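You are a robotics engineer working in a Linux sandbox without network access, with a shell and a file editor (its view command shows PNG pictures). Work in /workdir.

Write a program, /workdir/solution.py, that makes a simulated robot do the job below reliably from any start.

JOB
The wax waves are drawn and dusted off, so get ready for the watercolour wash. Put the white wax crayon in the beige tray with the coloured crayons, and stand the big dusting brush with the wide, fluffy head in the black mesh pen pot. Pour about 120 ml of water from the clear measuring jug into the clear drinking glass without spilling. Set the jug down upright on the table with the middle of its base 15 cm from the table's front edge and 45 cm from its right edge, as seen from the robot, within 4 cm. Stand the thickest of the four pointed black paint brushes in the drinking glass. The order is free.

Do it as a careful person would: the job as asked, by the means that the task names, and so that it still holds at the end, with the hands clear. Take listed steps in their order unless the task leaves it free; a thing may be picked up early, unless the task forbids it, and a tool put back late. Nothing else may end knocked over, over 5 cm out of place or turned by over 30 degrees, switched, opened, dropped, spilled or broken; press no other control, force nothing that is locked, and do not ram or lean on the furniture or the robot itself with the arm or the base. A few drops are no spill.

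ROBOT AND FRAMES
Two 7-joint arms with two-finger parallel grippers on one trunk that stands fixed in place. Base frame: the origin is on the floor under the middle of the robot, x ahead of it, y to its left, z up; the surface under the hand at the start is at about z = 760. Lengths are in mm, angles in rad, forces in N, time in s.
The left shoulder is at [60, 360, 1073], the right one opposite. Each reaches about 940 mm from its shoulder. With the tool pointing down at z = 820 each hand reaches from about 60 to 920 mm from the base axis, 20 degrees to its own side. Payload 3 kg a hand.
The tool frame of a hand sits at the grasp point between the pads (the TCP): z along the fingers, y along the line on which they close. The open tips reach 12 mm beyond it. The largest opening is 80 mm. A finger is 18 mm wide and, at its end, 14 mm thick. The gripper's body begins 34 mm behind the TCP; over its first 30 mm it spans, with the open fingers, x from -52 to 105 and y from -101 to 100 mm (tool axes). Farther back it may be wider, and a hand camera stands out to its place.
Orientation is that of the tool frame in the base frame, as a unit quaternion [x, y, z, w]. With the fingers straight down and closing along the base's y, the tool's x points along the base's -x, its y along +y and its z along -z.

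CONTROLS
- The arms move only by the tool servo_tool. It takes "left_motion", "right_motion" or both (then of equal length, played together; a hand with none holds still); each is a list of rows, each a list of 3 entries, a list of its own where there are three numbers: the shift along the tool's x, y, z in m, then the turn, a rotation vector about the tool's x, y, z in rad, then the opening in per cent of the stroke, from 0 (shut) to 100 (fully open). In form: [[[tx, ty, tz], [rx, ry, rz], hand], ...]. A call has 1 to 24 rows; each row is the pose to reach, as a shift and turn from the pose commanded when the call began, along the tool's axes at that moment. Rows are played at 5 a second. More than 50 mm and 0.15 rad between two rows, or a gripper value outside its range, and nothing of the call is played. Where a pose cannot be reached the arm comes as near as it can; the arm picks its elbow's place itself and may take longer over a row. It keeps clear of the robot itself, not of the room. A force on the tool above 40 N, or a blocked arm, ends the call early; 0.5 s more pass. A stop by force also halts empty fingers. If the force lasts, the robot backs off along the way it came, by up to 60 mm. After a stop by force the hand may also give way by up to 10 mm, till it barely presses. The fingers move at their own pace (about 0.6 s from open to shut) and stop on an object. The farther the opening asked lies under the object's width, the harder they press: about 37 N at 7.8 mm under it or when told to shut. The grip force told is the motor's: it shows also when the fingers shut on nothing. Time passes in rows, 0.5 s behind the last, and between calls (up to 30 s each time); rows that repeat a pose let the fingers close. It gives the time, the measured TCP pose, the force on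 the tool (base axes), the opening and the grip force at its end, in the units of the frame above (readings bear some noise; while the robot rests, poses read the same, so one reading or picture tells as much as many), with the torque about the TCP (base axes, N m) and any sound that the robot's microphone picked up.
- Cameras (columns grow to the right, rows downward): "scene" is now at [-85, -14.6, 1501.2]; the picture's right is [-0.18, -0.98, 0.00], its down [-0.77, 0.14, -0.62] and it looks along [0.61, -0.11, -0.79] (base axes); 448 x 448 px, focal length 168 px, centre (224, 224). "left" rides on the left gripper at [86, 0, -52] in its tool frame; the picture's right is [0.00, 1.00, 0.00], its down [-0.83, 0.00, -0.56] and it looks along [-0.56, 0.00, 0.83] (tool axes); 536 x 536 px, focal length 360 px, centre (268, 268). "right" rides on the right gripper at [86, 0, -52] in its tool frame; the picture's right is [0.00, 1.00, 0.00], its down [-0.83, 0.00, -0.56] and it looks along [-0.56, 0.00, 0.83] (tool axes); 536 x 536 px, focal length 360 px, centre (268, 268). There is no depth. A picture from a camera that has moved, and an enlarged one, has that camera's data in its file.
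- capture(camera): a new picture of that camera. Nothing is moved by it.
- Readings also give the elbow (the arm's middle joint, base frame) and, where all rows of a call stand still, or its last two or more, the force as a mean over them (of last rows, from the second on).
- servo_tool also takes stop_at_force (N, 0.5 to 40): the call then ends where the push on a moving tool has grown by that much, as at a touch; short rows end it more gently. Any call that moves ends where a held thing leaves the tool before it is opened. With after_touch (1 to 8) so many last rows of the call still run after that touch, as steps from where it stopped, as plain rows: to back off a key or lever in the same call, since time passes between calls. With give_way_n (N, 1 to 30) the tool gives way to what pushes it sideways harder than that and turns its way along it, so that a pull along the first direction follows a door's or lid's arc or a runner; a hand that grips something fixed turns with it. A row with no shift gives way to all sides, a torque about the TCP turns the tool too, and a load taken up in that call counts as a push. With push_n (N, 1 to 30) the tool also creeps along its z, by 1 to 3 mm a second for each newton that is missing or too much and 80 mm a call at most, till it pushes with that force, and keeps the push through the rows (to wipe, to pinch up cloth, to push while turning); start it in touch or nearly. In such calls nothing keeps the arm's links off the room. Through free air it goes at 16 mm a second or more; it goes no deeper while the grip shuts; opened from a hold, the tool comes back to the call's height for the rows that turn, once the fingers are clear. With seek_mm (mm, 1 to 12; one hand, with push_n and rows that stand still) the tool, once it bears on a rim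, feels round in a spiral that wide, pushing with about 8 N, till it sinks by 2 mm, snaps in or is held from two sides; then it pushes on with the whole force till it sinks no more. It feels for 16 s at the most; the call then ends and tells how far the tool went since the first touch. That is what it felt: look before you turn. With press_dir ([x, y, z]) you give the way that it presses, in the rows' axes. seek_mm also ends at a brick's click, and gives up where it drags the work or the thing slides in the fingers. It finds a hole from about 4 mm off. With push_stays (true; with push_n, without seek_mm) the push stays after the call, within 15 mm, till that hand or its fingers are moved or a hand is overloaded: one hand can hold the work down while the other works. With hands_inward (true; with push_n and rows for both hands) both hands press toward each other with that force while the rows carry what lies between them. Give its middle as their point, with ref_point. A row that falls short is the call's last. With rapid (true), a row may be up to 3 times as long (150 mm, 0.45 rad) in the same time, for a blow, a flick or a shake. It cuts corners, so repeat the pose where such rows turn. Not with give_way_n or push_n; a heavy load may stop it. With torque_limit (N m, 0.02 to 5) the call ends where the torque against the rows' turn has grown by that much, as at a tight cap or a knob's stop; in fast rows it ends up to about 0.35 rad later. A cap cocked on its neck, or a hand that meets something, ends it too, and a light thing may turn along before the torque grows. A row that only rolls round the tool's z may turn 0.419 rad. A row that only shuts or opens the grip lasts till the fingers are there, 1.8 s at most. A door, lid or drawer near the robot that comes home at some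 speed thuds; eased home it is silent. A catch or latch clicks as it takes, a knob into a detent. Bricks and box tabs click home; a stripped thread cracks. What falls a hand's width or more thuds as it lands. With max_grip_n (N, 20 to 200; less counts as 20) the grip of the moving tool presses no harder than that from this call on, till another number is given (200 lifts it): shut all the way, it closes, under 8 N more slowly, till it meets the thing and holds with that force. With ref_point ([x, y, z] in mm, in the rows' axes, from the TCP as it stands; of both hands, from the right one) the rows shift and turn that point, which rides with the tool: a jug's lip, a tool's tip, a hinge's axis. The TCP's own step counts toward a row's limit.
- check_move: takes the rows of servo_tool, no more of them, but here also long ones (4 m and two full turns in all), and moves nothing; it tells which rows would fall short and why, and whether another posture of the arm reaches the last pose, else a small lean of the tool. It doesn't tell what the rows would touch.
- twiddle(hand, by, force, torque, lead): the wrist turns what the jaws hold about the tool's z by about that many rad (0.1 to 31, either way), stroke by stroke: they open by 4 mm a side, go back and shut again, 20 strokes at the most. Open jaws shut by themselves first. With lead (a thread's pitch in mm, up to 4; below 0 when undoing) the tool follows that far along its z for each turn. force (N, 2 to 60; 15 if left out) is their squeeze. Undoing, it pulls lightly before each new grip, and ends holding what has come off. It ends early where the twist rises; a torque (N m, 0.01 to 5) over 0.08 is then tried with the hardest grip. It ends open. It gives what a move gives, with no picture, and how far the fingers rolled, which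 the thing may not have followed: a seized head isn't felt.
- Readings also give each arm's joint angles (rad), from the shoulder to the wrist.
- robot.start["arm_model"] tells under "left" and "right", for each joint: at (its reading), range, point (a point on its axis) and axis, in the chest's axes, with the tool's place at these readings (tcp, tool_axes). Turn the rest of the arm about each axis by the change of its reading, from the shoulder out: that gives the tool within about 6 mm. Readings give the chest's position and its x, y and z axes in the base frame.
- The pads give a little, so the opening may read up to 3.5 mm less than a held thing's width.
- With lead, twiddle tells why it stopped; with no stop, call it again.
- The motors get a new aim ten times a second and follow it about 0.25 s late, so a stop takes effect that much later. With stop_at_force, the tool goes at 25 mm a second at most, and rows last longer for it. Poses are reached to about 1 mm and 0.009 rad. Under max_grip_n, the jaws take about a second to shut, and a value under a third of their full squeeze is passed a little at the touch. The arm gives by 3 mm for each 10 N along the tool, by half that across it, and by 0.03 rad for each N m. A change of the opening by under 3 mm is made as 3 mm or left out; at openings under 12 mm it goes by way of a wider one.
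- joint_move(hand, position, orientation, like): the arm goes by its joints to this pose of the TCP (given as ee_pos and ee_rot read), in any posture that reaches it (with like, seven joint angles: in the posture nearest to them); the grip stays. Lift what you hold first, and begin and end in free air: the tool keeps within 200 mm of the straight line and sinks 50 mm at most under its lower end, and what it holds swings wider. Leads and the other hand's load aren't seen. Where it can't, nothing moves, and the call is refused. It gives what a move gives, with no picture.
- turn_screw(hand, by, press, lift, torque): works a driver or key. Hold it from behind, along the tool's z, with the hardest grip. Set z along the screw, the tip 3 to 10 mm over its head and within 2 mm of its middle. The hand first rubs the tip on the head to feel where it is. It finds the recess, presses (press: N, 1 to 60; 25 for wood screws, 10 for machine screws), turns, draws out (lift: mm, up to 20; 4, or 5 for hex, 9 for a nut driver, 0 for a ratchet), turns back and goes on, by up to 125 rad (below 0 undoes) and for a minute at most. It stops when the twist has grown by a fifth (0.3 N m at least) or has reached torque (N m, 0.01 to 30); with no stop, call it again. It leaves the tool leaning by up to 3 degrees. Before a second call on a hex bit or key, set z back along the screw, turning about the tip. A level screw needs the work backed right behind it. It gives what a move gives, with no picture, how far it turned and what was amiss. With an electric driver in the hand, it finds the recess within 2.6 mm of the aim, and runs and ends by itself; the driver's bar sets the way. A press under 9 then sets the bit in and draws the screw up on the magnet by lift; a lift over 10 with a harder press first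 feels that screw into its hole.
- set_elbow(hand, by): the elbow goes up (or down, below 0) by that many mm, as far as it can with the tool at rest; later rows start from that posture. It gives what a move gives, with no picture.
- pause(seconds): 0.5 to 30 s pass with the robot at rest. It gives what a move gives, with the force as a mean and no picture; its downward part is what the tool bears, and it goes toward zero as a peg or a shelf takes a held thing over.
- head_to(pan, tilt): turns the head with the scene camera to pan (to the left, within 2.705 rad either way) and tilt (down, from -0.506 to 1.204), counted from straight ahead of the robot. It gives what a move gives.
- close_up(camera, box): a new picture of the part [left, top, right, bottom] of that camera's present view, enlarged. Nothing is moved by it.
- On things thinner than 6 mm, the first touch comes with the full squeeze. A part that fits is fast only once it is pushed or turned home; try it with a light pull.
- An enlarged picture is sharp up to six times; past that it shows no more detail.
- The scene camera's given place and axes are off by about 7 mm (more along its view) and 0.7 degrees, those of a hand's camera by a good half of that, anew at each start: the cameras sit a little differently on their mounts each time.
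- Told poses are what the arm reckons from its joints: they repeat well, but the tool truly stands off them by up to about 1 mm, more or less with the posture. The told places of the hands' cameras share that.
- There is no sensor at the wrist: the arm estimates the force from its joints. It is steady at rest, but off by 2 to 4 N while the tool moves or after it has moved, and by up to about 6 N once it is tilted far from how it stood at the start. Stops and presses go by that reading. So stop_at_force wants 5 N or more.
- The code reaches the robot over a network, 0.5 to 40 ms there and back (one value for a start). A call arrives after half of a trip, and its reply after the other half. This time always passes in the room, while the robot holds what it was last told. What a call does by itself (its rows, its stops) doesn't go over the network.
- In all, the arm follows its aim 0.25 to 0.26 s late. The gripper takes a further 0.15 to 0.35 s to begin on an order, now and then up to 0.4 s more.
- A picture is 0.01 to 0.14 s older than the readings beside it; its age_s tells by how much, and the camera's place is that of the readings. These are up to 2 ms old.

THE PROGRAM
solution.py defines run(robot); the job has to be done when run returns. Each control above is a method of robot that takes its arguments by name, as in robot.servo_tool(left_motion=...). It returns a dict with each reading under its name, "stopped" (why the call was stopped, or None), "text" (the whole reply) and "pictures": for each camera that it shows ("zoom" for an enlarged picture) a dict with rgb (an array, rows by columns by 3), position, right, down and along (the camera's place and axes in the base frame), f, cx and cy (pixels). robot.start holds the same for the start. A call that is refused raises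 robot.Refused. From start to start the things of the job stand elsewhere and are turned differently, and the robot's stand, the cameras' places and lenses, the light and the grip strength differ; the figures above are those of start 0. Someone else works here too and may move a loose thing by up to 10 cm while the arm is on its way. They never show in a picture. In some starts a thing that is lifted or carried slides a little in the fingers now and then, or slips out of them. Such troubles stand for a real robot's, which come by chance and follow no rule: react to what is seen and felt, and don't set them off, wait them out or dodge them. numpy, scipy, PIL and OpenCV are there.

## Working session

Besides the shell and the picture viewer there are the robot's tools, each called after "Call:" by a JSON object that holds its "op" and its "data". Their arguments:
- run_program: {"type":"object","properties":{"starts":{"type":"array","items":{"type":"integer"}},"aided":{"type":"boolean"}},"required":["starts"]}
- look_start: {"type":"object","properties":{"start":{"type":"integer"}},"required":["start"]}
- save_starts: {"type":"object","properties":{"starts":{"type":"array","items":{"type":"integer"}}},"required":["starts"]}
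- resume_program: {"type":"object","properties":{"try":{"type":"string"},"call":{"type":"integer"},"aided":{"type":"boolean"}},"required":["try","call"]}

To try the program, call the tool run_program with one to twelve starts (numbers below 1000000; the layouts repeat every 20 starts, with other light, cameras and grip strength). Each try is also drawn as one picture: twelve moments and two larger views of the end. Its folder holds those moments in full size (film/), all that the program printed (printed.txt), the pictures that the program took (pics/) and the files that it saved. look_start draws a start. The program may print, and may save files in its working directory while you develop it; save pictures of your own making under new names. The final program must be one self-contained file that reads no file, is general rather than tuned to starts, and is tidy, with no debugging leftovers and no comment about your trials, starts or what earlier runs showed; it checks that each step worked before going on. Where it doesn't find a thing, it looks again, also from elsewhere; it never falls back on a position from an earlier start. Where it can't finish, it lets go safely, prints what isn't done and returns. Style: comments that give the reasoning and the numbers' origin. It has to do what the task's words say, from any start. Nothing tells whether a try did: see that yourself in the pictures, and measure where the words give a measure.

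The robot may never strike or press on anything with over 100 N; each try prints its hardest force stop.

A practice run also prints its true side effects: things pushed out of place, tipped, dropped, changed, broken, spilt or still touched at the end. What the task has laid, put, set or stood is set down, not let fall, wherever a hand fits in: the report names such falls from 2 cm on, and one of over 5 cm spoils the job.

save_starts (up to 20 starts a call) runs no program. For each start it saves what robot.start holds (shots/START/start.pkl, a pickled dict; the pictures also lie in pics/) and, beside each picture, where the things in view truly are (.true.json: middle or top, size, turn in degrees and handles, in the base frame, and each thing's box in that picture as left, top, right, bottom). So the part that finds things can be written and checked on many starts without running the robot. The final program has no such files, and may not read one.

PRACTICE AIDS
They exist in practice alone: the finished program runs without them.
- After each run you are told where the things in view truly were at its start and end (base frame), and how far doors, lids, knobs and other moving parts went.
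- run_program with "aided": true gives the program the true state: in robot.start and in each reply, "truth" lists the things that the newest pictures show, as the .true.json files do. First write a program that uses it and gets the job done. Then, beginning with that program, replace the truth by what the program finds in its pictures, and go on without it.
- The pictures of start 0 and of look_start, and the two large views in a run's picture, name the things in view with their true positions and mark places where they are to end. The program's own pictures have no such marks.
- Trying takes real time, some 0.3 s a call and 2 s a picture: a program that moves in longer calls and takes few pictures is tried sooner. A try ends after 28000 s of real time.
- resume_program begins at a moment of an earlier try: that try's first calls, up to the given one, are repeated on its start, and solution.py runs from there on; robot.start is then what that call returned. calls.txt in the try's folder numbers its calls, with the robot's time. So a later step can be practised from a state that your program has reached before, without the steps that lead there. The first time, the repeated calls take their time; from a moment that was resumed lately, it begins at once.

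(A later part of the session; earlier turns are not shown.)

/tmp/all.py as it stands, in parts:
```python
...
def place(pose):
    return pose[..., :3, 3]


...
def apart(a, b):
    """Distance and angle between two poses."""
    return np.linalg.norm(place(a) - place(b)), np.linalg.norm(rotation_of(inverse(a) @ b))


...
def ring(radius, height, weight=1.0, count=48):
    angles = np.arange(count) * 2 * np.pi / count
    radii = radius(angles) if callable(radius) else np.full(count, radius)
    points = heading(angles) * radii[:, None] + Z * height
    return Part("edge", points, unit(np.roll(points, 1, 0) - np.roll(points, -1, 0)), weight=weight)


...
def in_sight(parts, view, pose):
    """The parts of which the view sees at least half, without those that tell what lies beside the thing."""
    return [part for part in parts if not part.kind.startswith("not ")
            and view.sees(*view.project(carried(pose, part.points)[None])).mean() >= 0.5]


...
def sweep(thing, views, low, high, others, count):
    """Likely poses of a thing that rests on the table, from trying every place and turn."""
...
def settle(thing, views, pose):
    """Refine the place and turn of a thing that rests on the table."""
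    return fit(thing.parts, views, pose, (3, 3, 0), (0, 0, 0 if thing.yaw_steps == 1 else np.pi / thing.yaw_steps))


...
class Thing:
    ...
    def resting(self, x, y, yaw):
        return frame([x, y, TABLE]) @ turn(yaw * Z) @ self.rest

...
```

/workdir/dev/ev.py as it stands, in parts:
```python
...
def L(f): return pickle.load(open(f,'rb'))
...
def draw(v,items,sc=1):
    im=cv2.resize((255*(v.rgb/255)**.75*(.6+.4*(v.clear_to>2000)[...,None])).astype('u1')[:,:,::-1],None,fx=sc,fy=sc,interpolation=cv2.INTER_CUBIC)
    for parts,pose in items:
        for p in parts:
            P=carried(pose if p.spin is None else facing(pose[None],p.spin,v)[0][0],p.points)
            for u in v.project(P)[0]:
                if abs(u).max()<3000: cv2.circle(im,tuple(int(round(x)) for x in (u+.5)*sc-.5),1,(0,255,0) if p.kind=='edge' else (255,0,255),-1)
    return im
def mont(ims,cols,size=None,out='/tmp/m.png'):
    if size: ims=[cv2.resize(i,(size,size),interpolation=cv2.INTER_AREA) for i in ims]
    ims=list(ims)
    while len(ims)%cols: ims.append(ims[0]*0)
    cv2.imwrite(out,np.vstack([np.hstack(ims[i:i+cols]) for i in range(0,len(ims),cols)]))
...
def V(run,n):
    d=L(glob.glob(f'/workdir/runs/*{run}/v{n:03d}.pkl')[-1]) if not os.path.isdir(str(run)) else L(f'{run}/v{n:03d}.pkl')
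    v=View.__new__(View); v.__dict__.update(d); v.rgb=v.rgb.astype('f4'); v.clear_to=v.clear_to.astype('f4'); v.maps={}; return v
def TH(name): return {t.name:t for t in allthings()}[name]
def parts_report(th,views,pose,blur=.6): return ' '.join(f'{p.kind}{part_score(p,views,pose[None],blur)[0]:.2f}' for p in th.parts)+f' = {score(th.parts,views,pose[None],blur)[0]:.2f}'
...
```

```bash
cd /workdir
for s in 62 64 74 91; do echo == $s; awk '/took jug/{f=1} f' runs/013_start$s/log.txt | awk '/spot jug/{g=1} g' | grep -v "best" | cut -c1-150; done
```

```text
== 62
[905|304] spot jug [40] True (470.3,-250.2,760.0 y-57 t0) same 0.59 other 0.29
[920|310] spot thick paint brush [41] False (607.6,129.7,766.0 y87 t0) same 0.74 other 0.57
[928|314] spot thick paint brush [42] True (607.9,129.6,766.0 y87 t0) same 0.90 other 0.54
[947|322] spot glass [43] True (352.3,85.8,760.0 y0 t0) same 0.64 other 0.38
[949|322] spot thick paint brush [44] False (607.9,129.6,766.0 y87 t0) same 0.75 other 0.52
[976|336] took thick paint brush left (604.6,60.1,775.9 y87 t25) at [-70.  -0.  10.] width 6.5 26.0
[1011|348] spot glass [45] True (354.0,86.5,760.0 y0 t0) same 0.59 other 0.29
[1013|348] hold thick paint brush 45 False 0.64 [0. 0. 0.] [0. 0. 0.] (311.2,75.0,991.6 y15 t68)
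[1026|353] spot glass [47] True (355.3,87.4,760.0 y0 t0) same 0.68 other 0.31
[1027|353] hold thick paint brush 47 False 0.50 [0. 0. 0.] [0. 0. 0.] (313.4,75.7,991.2 y15 t68)
[1055|364] felt left 5.7 (313.9,76.4,948.7 y15 t43) [-2.7, 1.9, 1.2]
[1056|364] spot glass [49] True (355.0,87.1,760.0 y0 t0) same 0.57 other 0.35
[1072|370] standing 50 True 0.98 (324.6,76.2,855.5 y20 t52)
[1094|382] end 360 MB 45
== 64
[1040|359] spot jug [47] True (370.4,-299.6,760.0 y1 t0) same 0.61 other 0.34
[1064|370] spot thick paint brush [48] True (538.7,67.5,766.0 y73 t0) same 0.88 other 0.44
[1090|384] took thick paint brush left (531.6,44.0,775.9 y73 t25) at [-25.   0.  10.] width 9.9 26.0
[1125|397] spot glass [49] True (262.1,-116.1,760.0 y0 t0) same 0.64 other 0.34
[1127|397] hold thick paint brush 49 False 0.62 [0. 0. 0.] [0. 0. 0.] (224.2,-137.0,991.5 y30 t68)
[1139|402] spot glass [51] False (262.1,-116.1,760.0 y0 t0) same 0.26 other 0.21
[1140|402] hold thick paint brush 51 False 0.14 [0. 0. 0.] [0. 0. 0.] (225.3,-137.4,991.4 y30 t68)
[1154|408] spot glass [53] True (262.3,-116.2,760.0 y0 t0) same 0.66 other 0.33
[1166|412] spot glass [54] True (262.0,-116.0,760.0 y0 t0) same 0.65 other 0.31
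[1168|412] hold thick paint brush 54 True 0.69 [ 0.  -1.2 -0. ] [5.  0.1 3.2] (225.9,-136.5,986.0 y30 t69)
[1204|424] felt left 2.5 (238.0,-129.7,909.5 y30 t42) [-1.1, -0.9, 0.3]
[1205|424] spot glass [56] True (261.7,-116.5,760.0 y0 t0) same 0.54 other 0.37
[1220|430] standing 57 True 1.03 (228.2,-130.4,860.5 y25 t52)
[1247|443] end 366 MB 51
== 74
[934|302] spot jug [38] True (523.6,-152.8,760.0 y116 t0) same 0.62 other 0.35
[975|322] spot pen pot [39] False (643.1,444.5,760.0 y0 t0) same 0.34 other 0.47
[977|322] spot thick paint brush [40] False (672.4,250.4,766.0 y-90 t0) same 0.60 other 0.56
[994|330] spot pen pot [41] True (642.6,440.7,760.0 y0 t0) same 0.79 other 0.45
[1002|333] spot thick paint brush [42] True (674.9,251.2,766.0 y-91 t0) same 0.86 other 0.7
[1024|343] spot pen pot [43] False (642.6,440.7,760.0 y0 t0) same 0.38 other 0.41
[1026|343] spot thick paint brush [44] True (672.5,250.3,766.0 y-90 t0) same 0.81 other 0.66
[1059|357] took thick paint brush left (678.5,304.9,775.9 y-90 t25) at [-55.   0.  10.] width 7.6 24.2
[1076|364] TROUBLE the thick paint brush slipped out of the fingers
[1097|374] spot pen pot [45] False (642.6,440.7,760.0 y0 t0) same 0.37 other 0.43
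[1099|374] spot thick paint brush [46] False (678.3,250.1,766.0 y-90 t0) same 0.61 other 0.6
[1116|383] spot pen pot [47] True (642.1,440.6,760.0 y0 t0) same 0.79 other 0.43
[1124|386] spot thick paint brush [48] True (668.3,236.9,766.0 y-99 t0) same 0.75 other 0.86
[1145|396] spot pen pot [49] True (638.8,435.7,760.0 y0 t0) same 0.66 other 0.43
[1147|396] spot thick paint brush [50] False (668.3,236.9,766.0 y-99 t0) same 0.63 other 0.57
[1176|409] took thick paint brush left (685.0,304.7,775.9 y-99 t25) at [-70.   0.  10.] width 6.7 24.2
[1246|436] spot glass [51] True (405.0,158.7,760.0 y0 t0) same 0.54 other 0.3
[1247|436] hold thick paint brush 51 False 0.58 [0. 0. 0.] [-0.  0.  0.] (365.5,155.5,992.4 y-1 t68)
[1261|441] spot glass [53] True (404.1,157.3,760.0 y0 t0) same 0.60 other 0.28
[1262|441] hold thick paint brush 53 False 0.50 [0. 0. 0.] [-0.  0.  0.] (362.7,159.1,991.6 y0 t68)
[1291|451] felt left 0.6 (361.1,157.2,943.6 y0 t43) [-1.4, 0.8, -1.6]
[1293|451] spot glass [55] True (404.0,156.9,760.0 y0 t0) same 0.57 other 0.3
[1308|457] standing 56 True 0.92 (369.3,161.6,862.1 y-3 t52)
[1332|470] end 358 MB 53
== 91
[973|298] spot jug [37] True (521.4,-304.5,760.0 y-28 t0) same 0.60 other 0.32
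[1004|313] spot glass [38] True (479.9,-30.3,760.0 y0 t0) same 0.47 other 0.32
[1005|313] spot pen pot [38] True (599.9,217.8,760.0 y0 t0) same 0.66 other 0.68
[1007|313] spot thick paint brush [39] True (670.5,98.2,766.0 y-90 t0) same 0.89 other 0.56
[1030|324] spot glass [40] True (482.1,-31.9,760.0 y0 t0) same 0.63 other 0.34
[1030|324] spot pen pot [40] True (641.4,316.8,760.0 y0 t0) same 0.60 other 0.7
[1032|324] spot thick paint brush [41] True (670.4,98.4,766.0 y-90 t0) same 0.91 other 0.56
[1055|334] spot glass [42] True (479.7,-30.4,760.0 y0 t0) same 0.52 other 0.28
[1055|334] spot pen pot [42] True (599.0,217.4,760.0 y0 t0) same 0.56 other 0.67
[1058|334] spot thick paint brush [43] True (670.6,98.5,766.0 y-90 t0) same 0.90 other 0.67
[1080|345] spot glass [44] True (482.0,-31.8,760.0 y0 t0) same 0.61 other 0.31
[1080|345] spot pen pot [44] True (642.5,317.2,760.0 y0 t0) same 0.61 other 0.7
[1082|345] spot thick paint brush [45] True (670.6,98.3,766.0 y-90 t0) same 0.93 other 0.57
[1103|356] spot glass [46] True (482.5,-32.2,760.0 y0 t0) same 0.56 other 0.22
[1103|356] spot pen pot [46] True (599.2,218.4,760.0 y0 t0) same 0.64 other 0.66
[1105|356] spot thick paint brush [47] True (670.5,98.5,766.0 y-90 t0) same 0.90 other 0.56
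[1127|367] spot glass [48] True (481.9,-32.2,760.0 y0 t0) same 0.64 other 0.25
[1127|367] spot pen pot [48] True (641.2,315.3,760.0 y0 t0) same 0.62 other 0.66
[1129|367] spot thick paint brush [49] True (670.4,98.4,766.0 y-90 t0) same 0.90 other 0.55
[1129|367] TROUBLE the thick paint brush is not where it was seen
[1150|377] spot glass [50] True (482.7,-30.7,760.0 y0 t0) same 0.56 other 0.21
[1150|377] spot pen pot [50] True (598.7,217.3,760.0 y0 t0) same 0.62 other 0.64
[1152|377] spot thick paint brush [51] True (670.4,98.5,766.0 y-89 t0) same 0.90 other 0.62
[1174|388] spot glass [52] True (482.1,-31.7,760.0 y0 t0) same 0.64 other 0.25
[1174|388] spot pen pot [52] True (642.1,316.9,760.0 y0 t0) same 0.62 other 0.67
[1176|388] spot thick paint brush [53] True (670.7,98.4,766.0 y-90 t0) same 0.92 other 0.57
[1200|399] spot glass [54] True (482.3,-31.8,760.0 y0 t0) same 0.54 other 0.3
[1201|399] spot pen pot [54] True (599.1,217.5,760.0 y0 t0) same 0.63 other 0.66
[1203|399] spot thick paint brush [55] True (670.6,98.4,766.0 y-90 t0) same 0.90 other 0.56
[1224|409] spot glass [56] True (482.3,-31.4,760.0 y0 t0) same 0.63 other 0.27
[1224|409] spot pen pot [56] True (641.8,316.9,760.0 y0 t0) same 0.60 other 0.68
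[1227|409] spot thick paint brush [57] True (670.6,98.3,766.0 y-90 t0) same 0.93 other 0.57
[1249|420] spot glass [58] True (479.7,-30.2,760.0 y0 t0) same 0.55 other 0.3
[1249|420] spot pen pot [58] True (598.8,218.2,760.0 y0 t0) same 0.57 other 0.65
[1251|420] spot thick paint brush [59] True (670.7,98.3,766.0 y-90 t0) same 0.89 other 0.55
[1274|431] spot glass [60] True (482.6,-31.9,760.0 y0 t0) same 0.62 other 0.26
[1274|431] spot pen pot [60] True (642.7,316.7,760.0 y0 t0) same 0.62 other 0.67
[1276|431] spot thick paint brush [61] True (670.5,98.4,766.0 y-90 t0) same 0.92 other 0.56
[1276|431] TROUBLE the thick paint brush is not where it was seen
[1299|441] spot glass [62] True (479.7,-30.1,760.0 y0 t0) same 0.56 other 0.29
[1299|441] spot pen pot [62] True (599.3,217.5,760.0 y0 t0) same 0.61 other 0.67
[1301|441] spot thick paint brush [63] True (670.5,98.2,766.0 y-90 t0) same 0.91 other 0.57
[1322|452] spot glass [64] True (482.2,-32.2,760.0 y0 t0) same 0.64 other 0.26
[1323|452] spot pen pot [64] True (642.8,316.2,760.0 y0 t0) same 0.62 other 0.68
[1324|452] spot thick paint brush [65] True (670.5,98.4,766.0 y-90 t0) same 0.92 other 0.54
[1347|462] spot glass [66] True (480.0,-30.3,760.0 y0 t0) same 0.55 other 0.3
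[1347|462] spot pen pot [66] True (599.2,217.6,760.0 y0 t0) same 0.60 other 0.65
[1349|462] spot thick paint brush [67] True (670.7,98.4,766.0 y-90 t0) same 0.89 other 0.56
[1371|473] spot glass [68] True (482.3,-32.1,760.0 y0 t0) same 0.61 other 0.29
[1371|473] spot pen pot [68] True (640.6,315.9,760.0 y0 t0) same 0.63 other 0.69
[1373|473] spot thick paint brush [69] True (670.6,98.2,766.0 y-90 t0) same 0.92 other 0.54
[1396|484] spot glass [70] True (482.5,-32.3,760.0 y0 t0) same 0.51 other 0.29
[1397|484] spot pen pot [70] True (638.4,308.9,760.0 y0 t0) same 0.64 other 0.65
[1399|484] spot thick paint brush [71] True (670.7,98.1,766.0 y-90 t0) same 0.91 other 0.56
[1426|498] took thick paint brush left (670.6,122.7,775.9 y-90 t25) at [-25.  -0.  10.] width 9.6 33.6
[1428|498] cannot left (445.8,-53.5,1018.3 y30 t43)
[1431|498] cannot left (452.6,-62.3,1018.3 y45 t43)
[1432|498] cannot left (452.6,-62.3,1018.3 y45 t43)
[1500|524] spot glass [72] True (481.4,-30.0,760.0 y0 t0) same 0.72 other 0.19
[1501|524] hold thick paint brush 72 False 0.52 [0. 0. 0.] [-0.  0.  0.] (441.8,-21.2,991.9 y-15 t68)
[1512|528] spot glass [74] True (482.4,-28.5,760.0 y0 t0) same 0.60 other 0.21
[1513|528] hold thick paint brush 74 False 0.57 [0. 0. 0.] [-0.  0.  0.] (440.8,-19.4,991.7 y-15 t68)
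[1543|539] spot glass [76] True (481.9,-28.9,760.0 y0 t0) same 0.58 other 0.3
[1559|544] standing 77 True 1.01 (449.1,-19.2,858.5 y-16 t51)
[1600|563] end 361 MB 74
```

```bash
cd /workdir/dev; cat > a.py <<'E'
from ev import *
th=TH('thick paint brush'); ims=[]
for r,n in ((62,41),(62,44),(74,40),(74,46),(74,50),(91,39)):
    v=V(f'013_start{r}',n); p,m=settle(th,[v],v.poses[th.name]); print(r,n,parts_report(th,[v],p), len(in_sight(th.parts,v,p)))
    ims.append(draw(v,[(th.parts,p)]))
mont(ims,3,536)
E
python a.py
```

```text
62 41 warm0.78 warm0.40 white0.89 black0.93 not warm0.78 edge0.73 edge0.76 edge0.65 edge0.51 edge0.33 = 0.74 7
62 44 warm0.78 warm0.40 white0.88 black0.93 not warm0.78 edge0.73 edge0.75 edge0.65 edge0.49 edge0.39 = 0.75 7
74 40 warm0.40 warm0.40 white0.60 black0.92 not warm0.40 edge0.77 edge0.60 edge0.48 edge0.59 edge0.56 = 0.60 4
74 46 warm0.77 warm0.40 white0.76 black1.00 not warm0.78 edge0.53 edge0.18 edge0.40 edge0.39 edge0.02 = 0.61 7
74 50 warm0.40 warm0.40 white0.66 black1.00 not warm0.40 edge0.69 edge0.64 edge0.55 edge0.77 edge0.48 = 0.63 7
91 39 warm1.00 warm1.00 white1.00 black0.90 not warm1.00 edge0.73 edge0.38 edge0.78 edge0.75 edge0.38 = 0.89 9
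```

View /tmp/m.png

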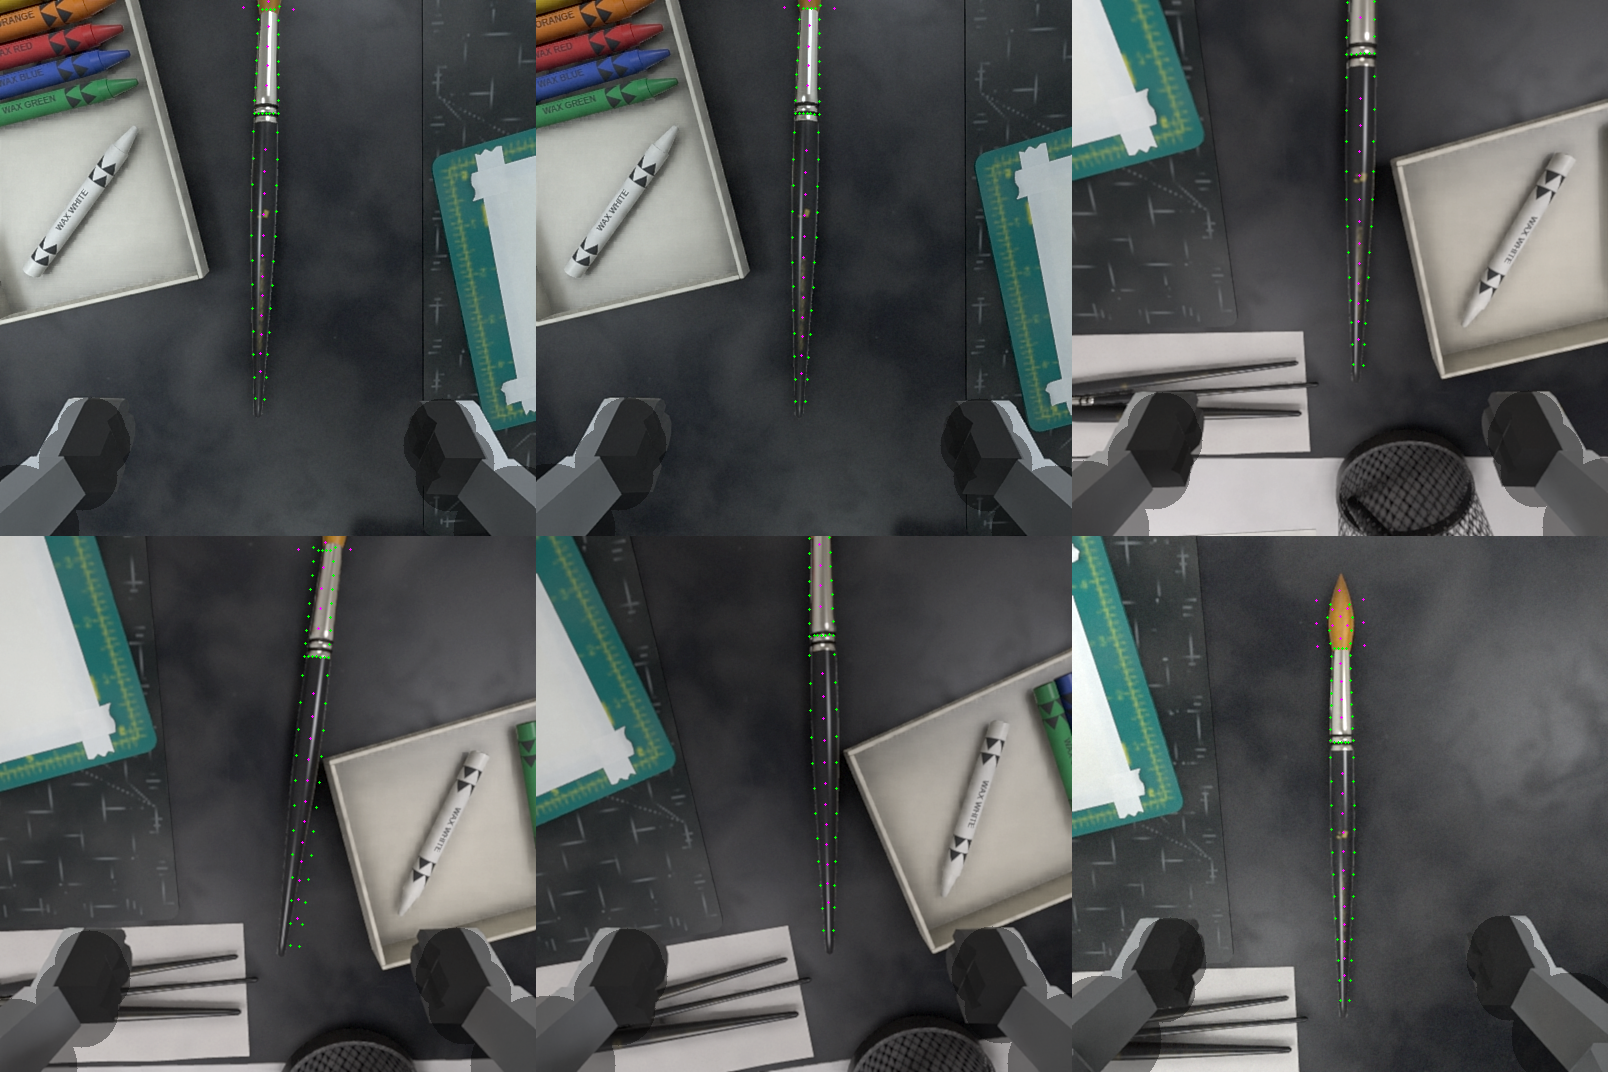

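```bash
cd /workdir/dev; cat > a.py <<'E'
from ev import *
th=TH('thick paint brush'); ims=[]
for r,n in ((62,45),(62,47),(64,49),(74,51),(75,49),(91,72)):
    v=V(f'013_start{r}',n); p=v.other@v.held; print(r,n,parts_report(th,[v],p), len(in_sight(th.parts,v,p)))
    w=V(f'013_start{r}',n+1); q=w.own@w.own_held;  print('   own',parts_report(th,[w],q), len(in_sight(th.parts,w,q)))
    ims+= [draw(v,[(th.parts,p)]),draw(w,[(th.parts,q)])]
mont(ims,4,480)
E
python a.py
```

```text
62 45 warm0.99 warm0.74 white0.08 black0.98 not warm1.00 edge0.70 edge0.90 edge0.27 edge0.48 edge0.23 = 0.63 9
   own warm0.40 warm0.40 white0.40 black0.96 not warm0.40 edge0.59 edge0.66 edge0.22 edge0.25 edge0.09 = 0.50 4
62 47 warm0.84 warm1.00 white0.00 black1.00 not warm0.49 edge0.33 edge0.88 edge-0.14 edge0.20 edge0.10 = 0.40 9
   own warm0.40 warm0.40 white0.40 black0.96 not warm0.40 edge0.59 edge0.65 edge0.22 edge0.24 edge0.13 = 0.50 4
64 49 warm0.64 warm0.69 white0.88 black0.98 not warm0.65 edge0.43 edge0.55 edge-0.11 edge0.26 edge-0.39 = 0.57 9
   own warm0.40 warm0.40 white0.92 black0.92 not warm0.40 edge0.43 edge0.67 edge0.31 edge0.44 edge0.02 = 0.55 5
74 51 warm0.49 warm0.50 white0.26 black0.97 not warm0.99 edge0.61 edge0.56 edge0.33 edge-0.05 edge-0.10 = 0.50 9
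   own warm0.40 warm0.40 white0.40 black0.98 not warm0.40 edge0.02 edge0.47 edge0.20 edge0.20 edge0.20 = 0.44 3
75 49 warm0.00 warm0.00 white0.09 black0.96 not warm1.00 edge0.58 edge0.63 edge0.05 edge0.43 edge-0.10 = 0.23 9
   own warm0.40 warm0.40 white0.24 black0.83 not warm0.78 edge0.39 edge0.25 edge0.27 edge0.23 edge-0.25 = 0.45 7
91 72 warm1.00 warm0.99 white0.00 black0.98 not warm1.00 edge0.39 edge0.66 edge0.38 edge0.57 edge0.27 = 0.54 9
   own warm0.78 warm0.40 white0.99 black0.84 not warm0.53 edge0.68 edge0.60 edge0.47 edge0.64 edge0.34 = 0.69 6
```

View /tmp/m.png

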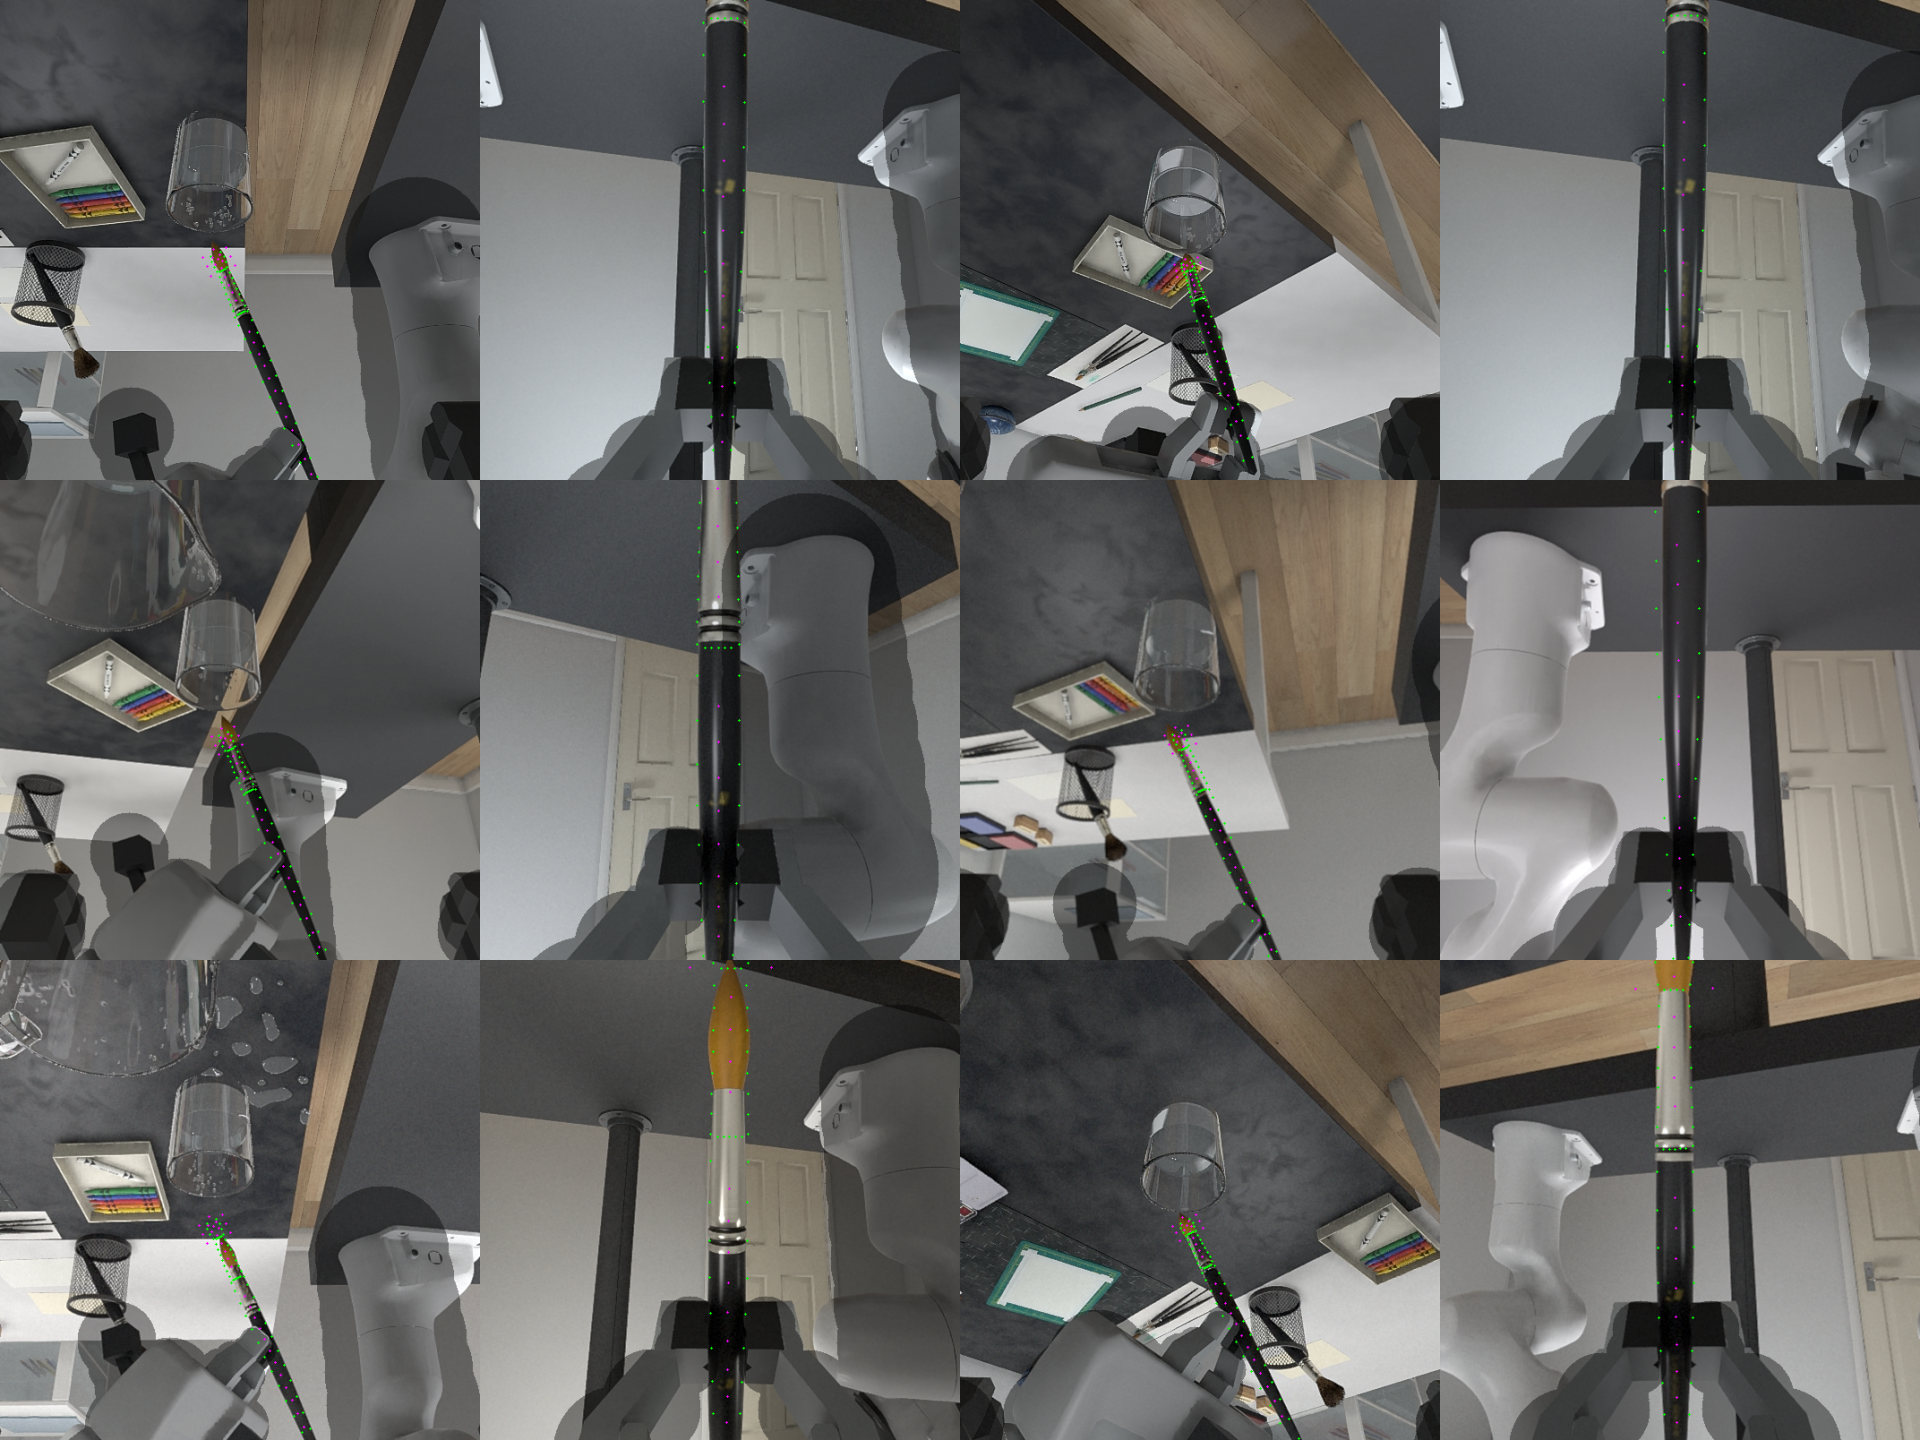

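```bash
cd /workdir/dev; cat > a.py <<'E'
from ev import *
th=TH('pen pot'); ims=[]
for r,n,ps in ((91,38,[(641,316),(599,218)]),(91,40,[(641,316),(599,218)]),(74,39,[(642,441)]),(74,43,[(642,441)]),(74,49,[(642,441)]),(64,51,[])):
    v=V(f'013_start{r}',n); it=[]
    for x,y in ps:
        p,m=settle(th,[v],th.resting(x,y,0)); print(r,n,place(p),parts_report(th,[v],p), len(in_sight(th.parts,v,p))); it.append((th.parts,p))
    ims.append(draw(v,it))
mont(ims,3,536)
E
python a.py; ls ../runs/009*/ | head -40
```

```text
91 38 [638.32 308.66 760.  ] edge0.58 edge0.48 edge1.06 edge0.20 black0.69 black0.95 = 0.65 2
91 38 [599.8  217.75 760.  ] edge0.83 edge0.56 edge0.17 edge0.13 black0.73 black1.00 = 0.68 6
91 40 [641.46 316.89 760.  ] edge0.63 edge0.57 edge1.05 edge0.20 black0.67 black1.00 = 0.70 3
91 40 [594.57 209.17 760.  ] edge0.72 edge0.52 edge0.10 edge0.07 black0.66 black1.00 = 0.60 6
74 39 [642. 441. 760.] edge0.20 edge0.20 edge0.20 edge0.20 black0.40 black0.84 = 0.34 1
74 43 [643.14 439.01 760.  ] edge0.20 edge0.20 edge0.65 edge0.39 black0.40 black0.92 = 0.38 1
74 49 [638.87 435.51 760.  ] edge0.55 edge0.36 edge1.16 edge0.78 black0.70 black1.00 = 0.66 3
../runs/009_start13/:
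00_cpre.pkl
01_cheld.pkl
02_cabove.pkl
03_cdone.pkl
04_ppre.pkl
05_pheld.pkl
06_pabove.pkl
07_paboveR.pkl
08_paboveS.pkl
09_pdone.pkl
10_pdoneR.pkl
11_dpre.pkl
12_dheld.pkl
13_dabove.pkl
14_daboveR.pkl
15_daboveS.pkl
16_ddone.pkl
17_ddoneR.pkl
calls.txt
film
film.png
pics
printed.txt
solution.py

../runs/009_start19/:
00_cpre.pkl
01_cheld.pkl
02_cabove.pkl
03_cdone.pkl
04_ppre.pkl
05_pheld.pkl
06_pabove.pkl
07_paboveR.pkl
08_paboveS.pkl
09_pdone.pkl
10_pdoneR.pkl
11_dpre.pkl
12_dheld.pkl
```

View /tmp/m.png

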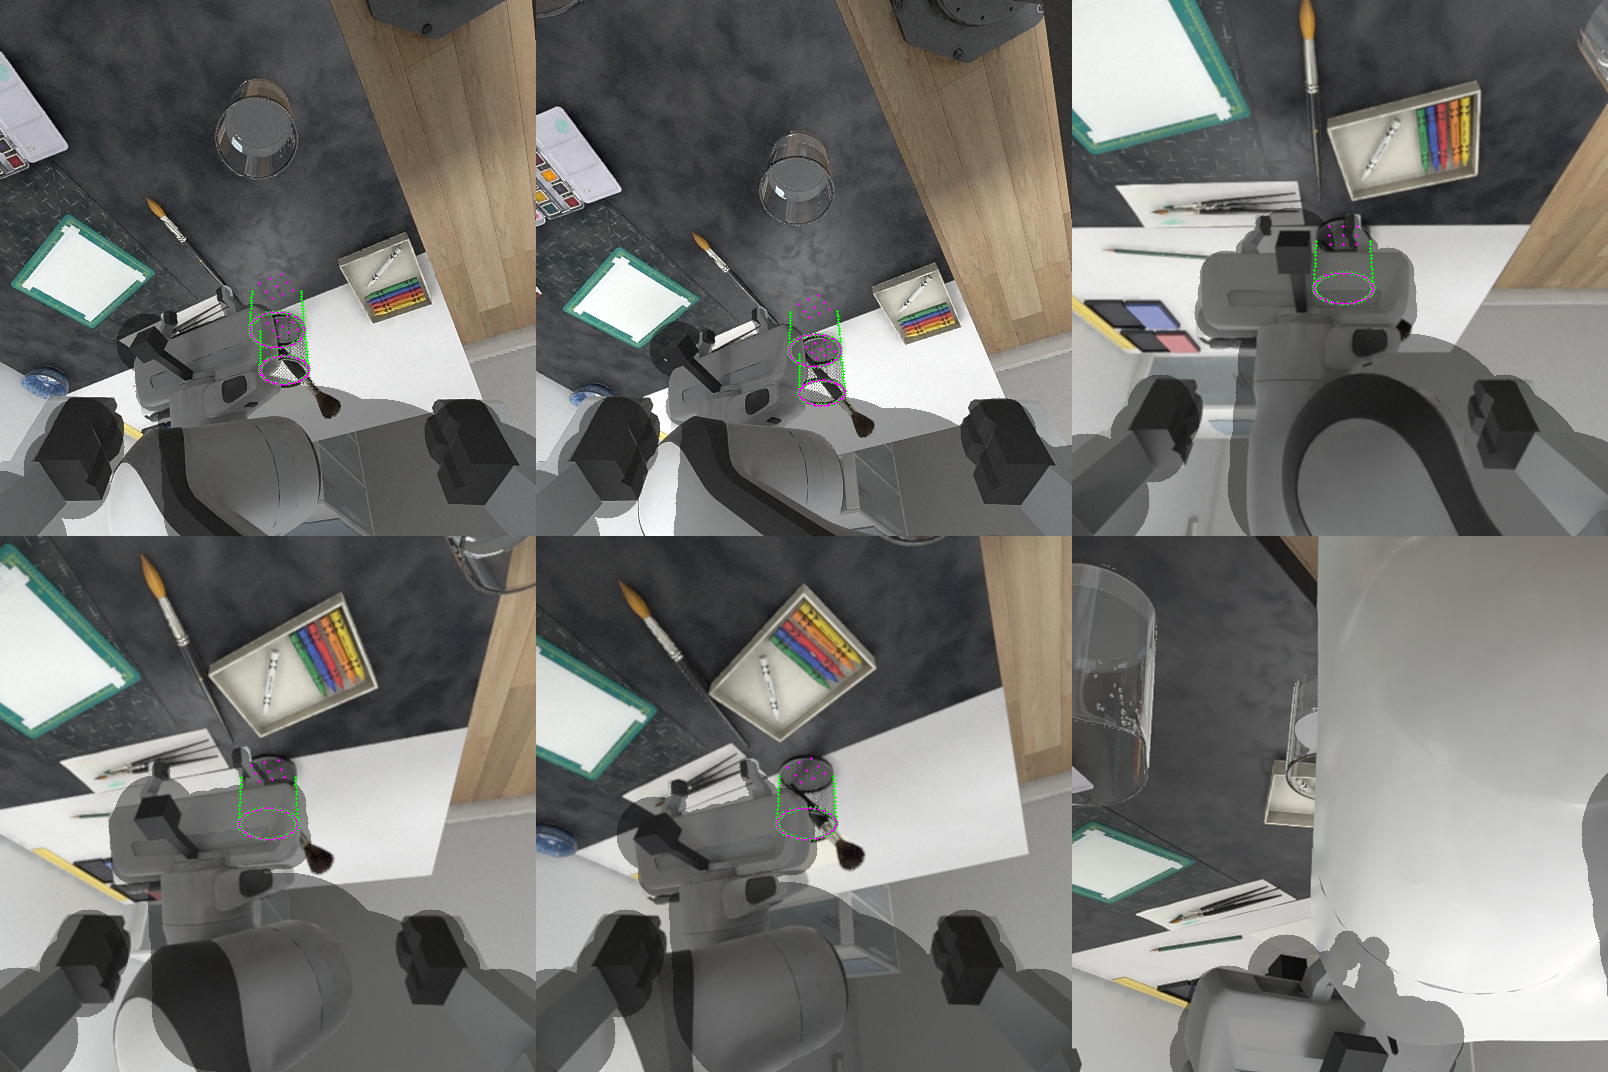

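```bash
cd /workdir/dev; cat > a.py <<'E'
from ev import *
import re
old=TH('pen pot'); new=replace(old,parts=old.parts+[ring(39,3,0.8)])
for r in (62,64,74,75,91):
    log=open(f'/workdir/runs/013_start{r}/log.txt').read()
    vs=[V(f'013_start{r}',n) for n in range(7)]; m=V(f'013_start{r}',12)
    mounts={}
    for n in range(8,30):
        w=V(f'013_start{r}',n); mounts[w.cam]=w.mount
    for v in vs: v.mount=mounts[v.cam]
    p=m.poses['pen pot']
    print(r,'survey',parts_report(new,vs,settle(new,vs,p)[0]),'old %.2f'%settle(old,vs,p)[1])
    for n in [int(x) for x in re.findall(r'spot pen pot \[(\d+)\]',log)][:7]:
        v=V(f'013_start{r}',n); q,s=settle(new,[v],p)
        c=[settle(new,[v],x) for x in sweep(new,[v],place(p)[:2]-130,place(p)[:2]+130,[],8)]
        print('  ',n,parts_report(new,[v],q),'old %.2f'%settle(old,[v],p)[1],'false %.2f'%max([0]+[b for a,b in c if apart(a,q)[0]>15]))
ims=[]
for d in sorted(glob.glob('/workdir/runs/009_*'))[:3]:
    for f in ('01_cheld','02_cabove'):
        x=L(f'{d}/{f}.pkl'); ims.append(np.asarray(x['rgb'])[:,:,::-1])
mont(ims,3,500)
E
python a.py
```

```text
62 survey edge0.93 edge0.46 edge0.84 edge0.82 black0.99 black1.00 edge0.68 = 0.84 old 0.86
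   12 edge1.10 edge0.79 edge1.23 edge1.14 black0.91 black1.00 edge0.65 = 0.95 old 1.00 false 0.36
   14 edge1.00 edge0.48 edge0.82 edge0.84 black0.96 black1.00 edge0.52 = 0.83 old 0.88 false 0.32
   16 edge0.66 edge0.55 edge0.87 edge0.82 black0.94 black1.00 edge0.46 = 0.74 old 0.79 false 0.29
64 survey edge0.89 edge0.72 edge0.97 edge0.20 black0.92 black0.79 edge0.66 = 0.81 old 0.83
   21 edge1.01 edge0.83 edge1.27 edge1.33 black1.00 black1.00 edge0.77 = 0.99 old 1.04 false 0.00
   23 edge1.00 edge0.62 edge1.03 edge1.05 black0.94 black1.00 edge0.53 = 0.89 old 0.95 false 0.27
   25 edge0.66 edge0.68 edge1.07 edge1.04 black0.94 black1.00 edge0.49 = 0.79 old 0.85 false 0.30
74 survey edge0.88 edge0.88 edge1.02 edge0.25 black0.97 black1.00 edge0.79 = 0.90 old 0.92
   15 edge1.01 edge0.66 edge1.07 edge0.99 black0.97 black1.00 edge0.60 = 0.92 old 0.97 false 0.33
   17 edge0.91 edge0.58 edge1.07 edge1.02 black0.95 black1.00 edge0.60 = 0.87 old 0.91 false 0.29
   39 edge0.20 edge0.20 edge0.20 edge0.20 black0.40 black0.84 edge0.46 = 0.37 old 0.35 false 0.34
   41 edge0.92 edge0.72 edge0.20 edge0.20 black0.97 black1.00 edge0.47 = 0.74 old 0.79 false 0.35
   43 edge0.20 edge0.20 edge0.70 edge0.20 black0.40 black0.92 edge0.54 = 0.40 old 0.38 false 0.35
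   45 edge0.20 edge0.20 edge0.79 edge0.20 black0.40 black0.88 edge0.59 = 0.41 old 0.37 false 0.34
   47 edge0.93 edge0.66 edge0.20 edge0.20 black0.96 black1.00 edge0.46 = 0.73 old 0.79 false 0.35
75 survey edge0.99 edge0.60 edge1.00 edge0.72 black0.97 black1.00 edge0.59 = 0.88 old 0.93
   12 edge1.16 edge0.63 edge1.09 edge1.02 black0.92 black1.00 edge0.81 = 0.94 old 0.95 false 0.31
   14 edge1.01 edge0.66 edge0.99 edge0.88 black0.88 black1.00 edge0.53 = 0.88 old 0.95 false 0.30
   16 edge0.90 edge0.61 edge1.00 edge0.88 black0.83 black0.99 edge0.51 = 0.84 old 0.90 false 0.32
   47 edge0.86 edge0.84 edge1.03 edge1.13 black0.54 black0.99 edge0.57 = 0.86 old 0.92 false 0.34
91 survey edge0.85 edge0.49 edge1.05 edge0.61 black0.96 black0.98 edge0.62 = 0.81 old 0.84
   14 edge1.03 edge0.46 edge0.92 edge0.82 black0.75 black1.00 edge0.58 = 0.82 old 0.87 false 0.29
   16 edge0.85 edge0.48 edge0.83 edge0.91 black0.91 black1.00 edge0.50 = 0.79 old 0.84 false 0.28
   38 edge0.45 edge0.35 edge1.06 edge0.20 black0.77 black0.95 edge0.84 = 0.62 old 0.66 false 0.55
   40 edge0.54 edge0.59 edge1.03 edge0.20 black0.73 black1.00 edge0.91 = 0.72 old 0.69 false 0.48
   42 edge0.45 edge0.31 edge0.98 edge0.20 black0.67 black0.92 edge0.88 = 0.60 old 0.56 false 0.54
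   44 edge0.57 edge0.57 edge1.12 edge0.20 black0.74 black1.00 edge0.85 = 0.72 old 0.70 false 0.48
   46 edge0.42 edge0.36 edge1.10 edge0.20 black0.67 black0.95 edge0.83 = 0.60 old 0.64 false 0.54
```

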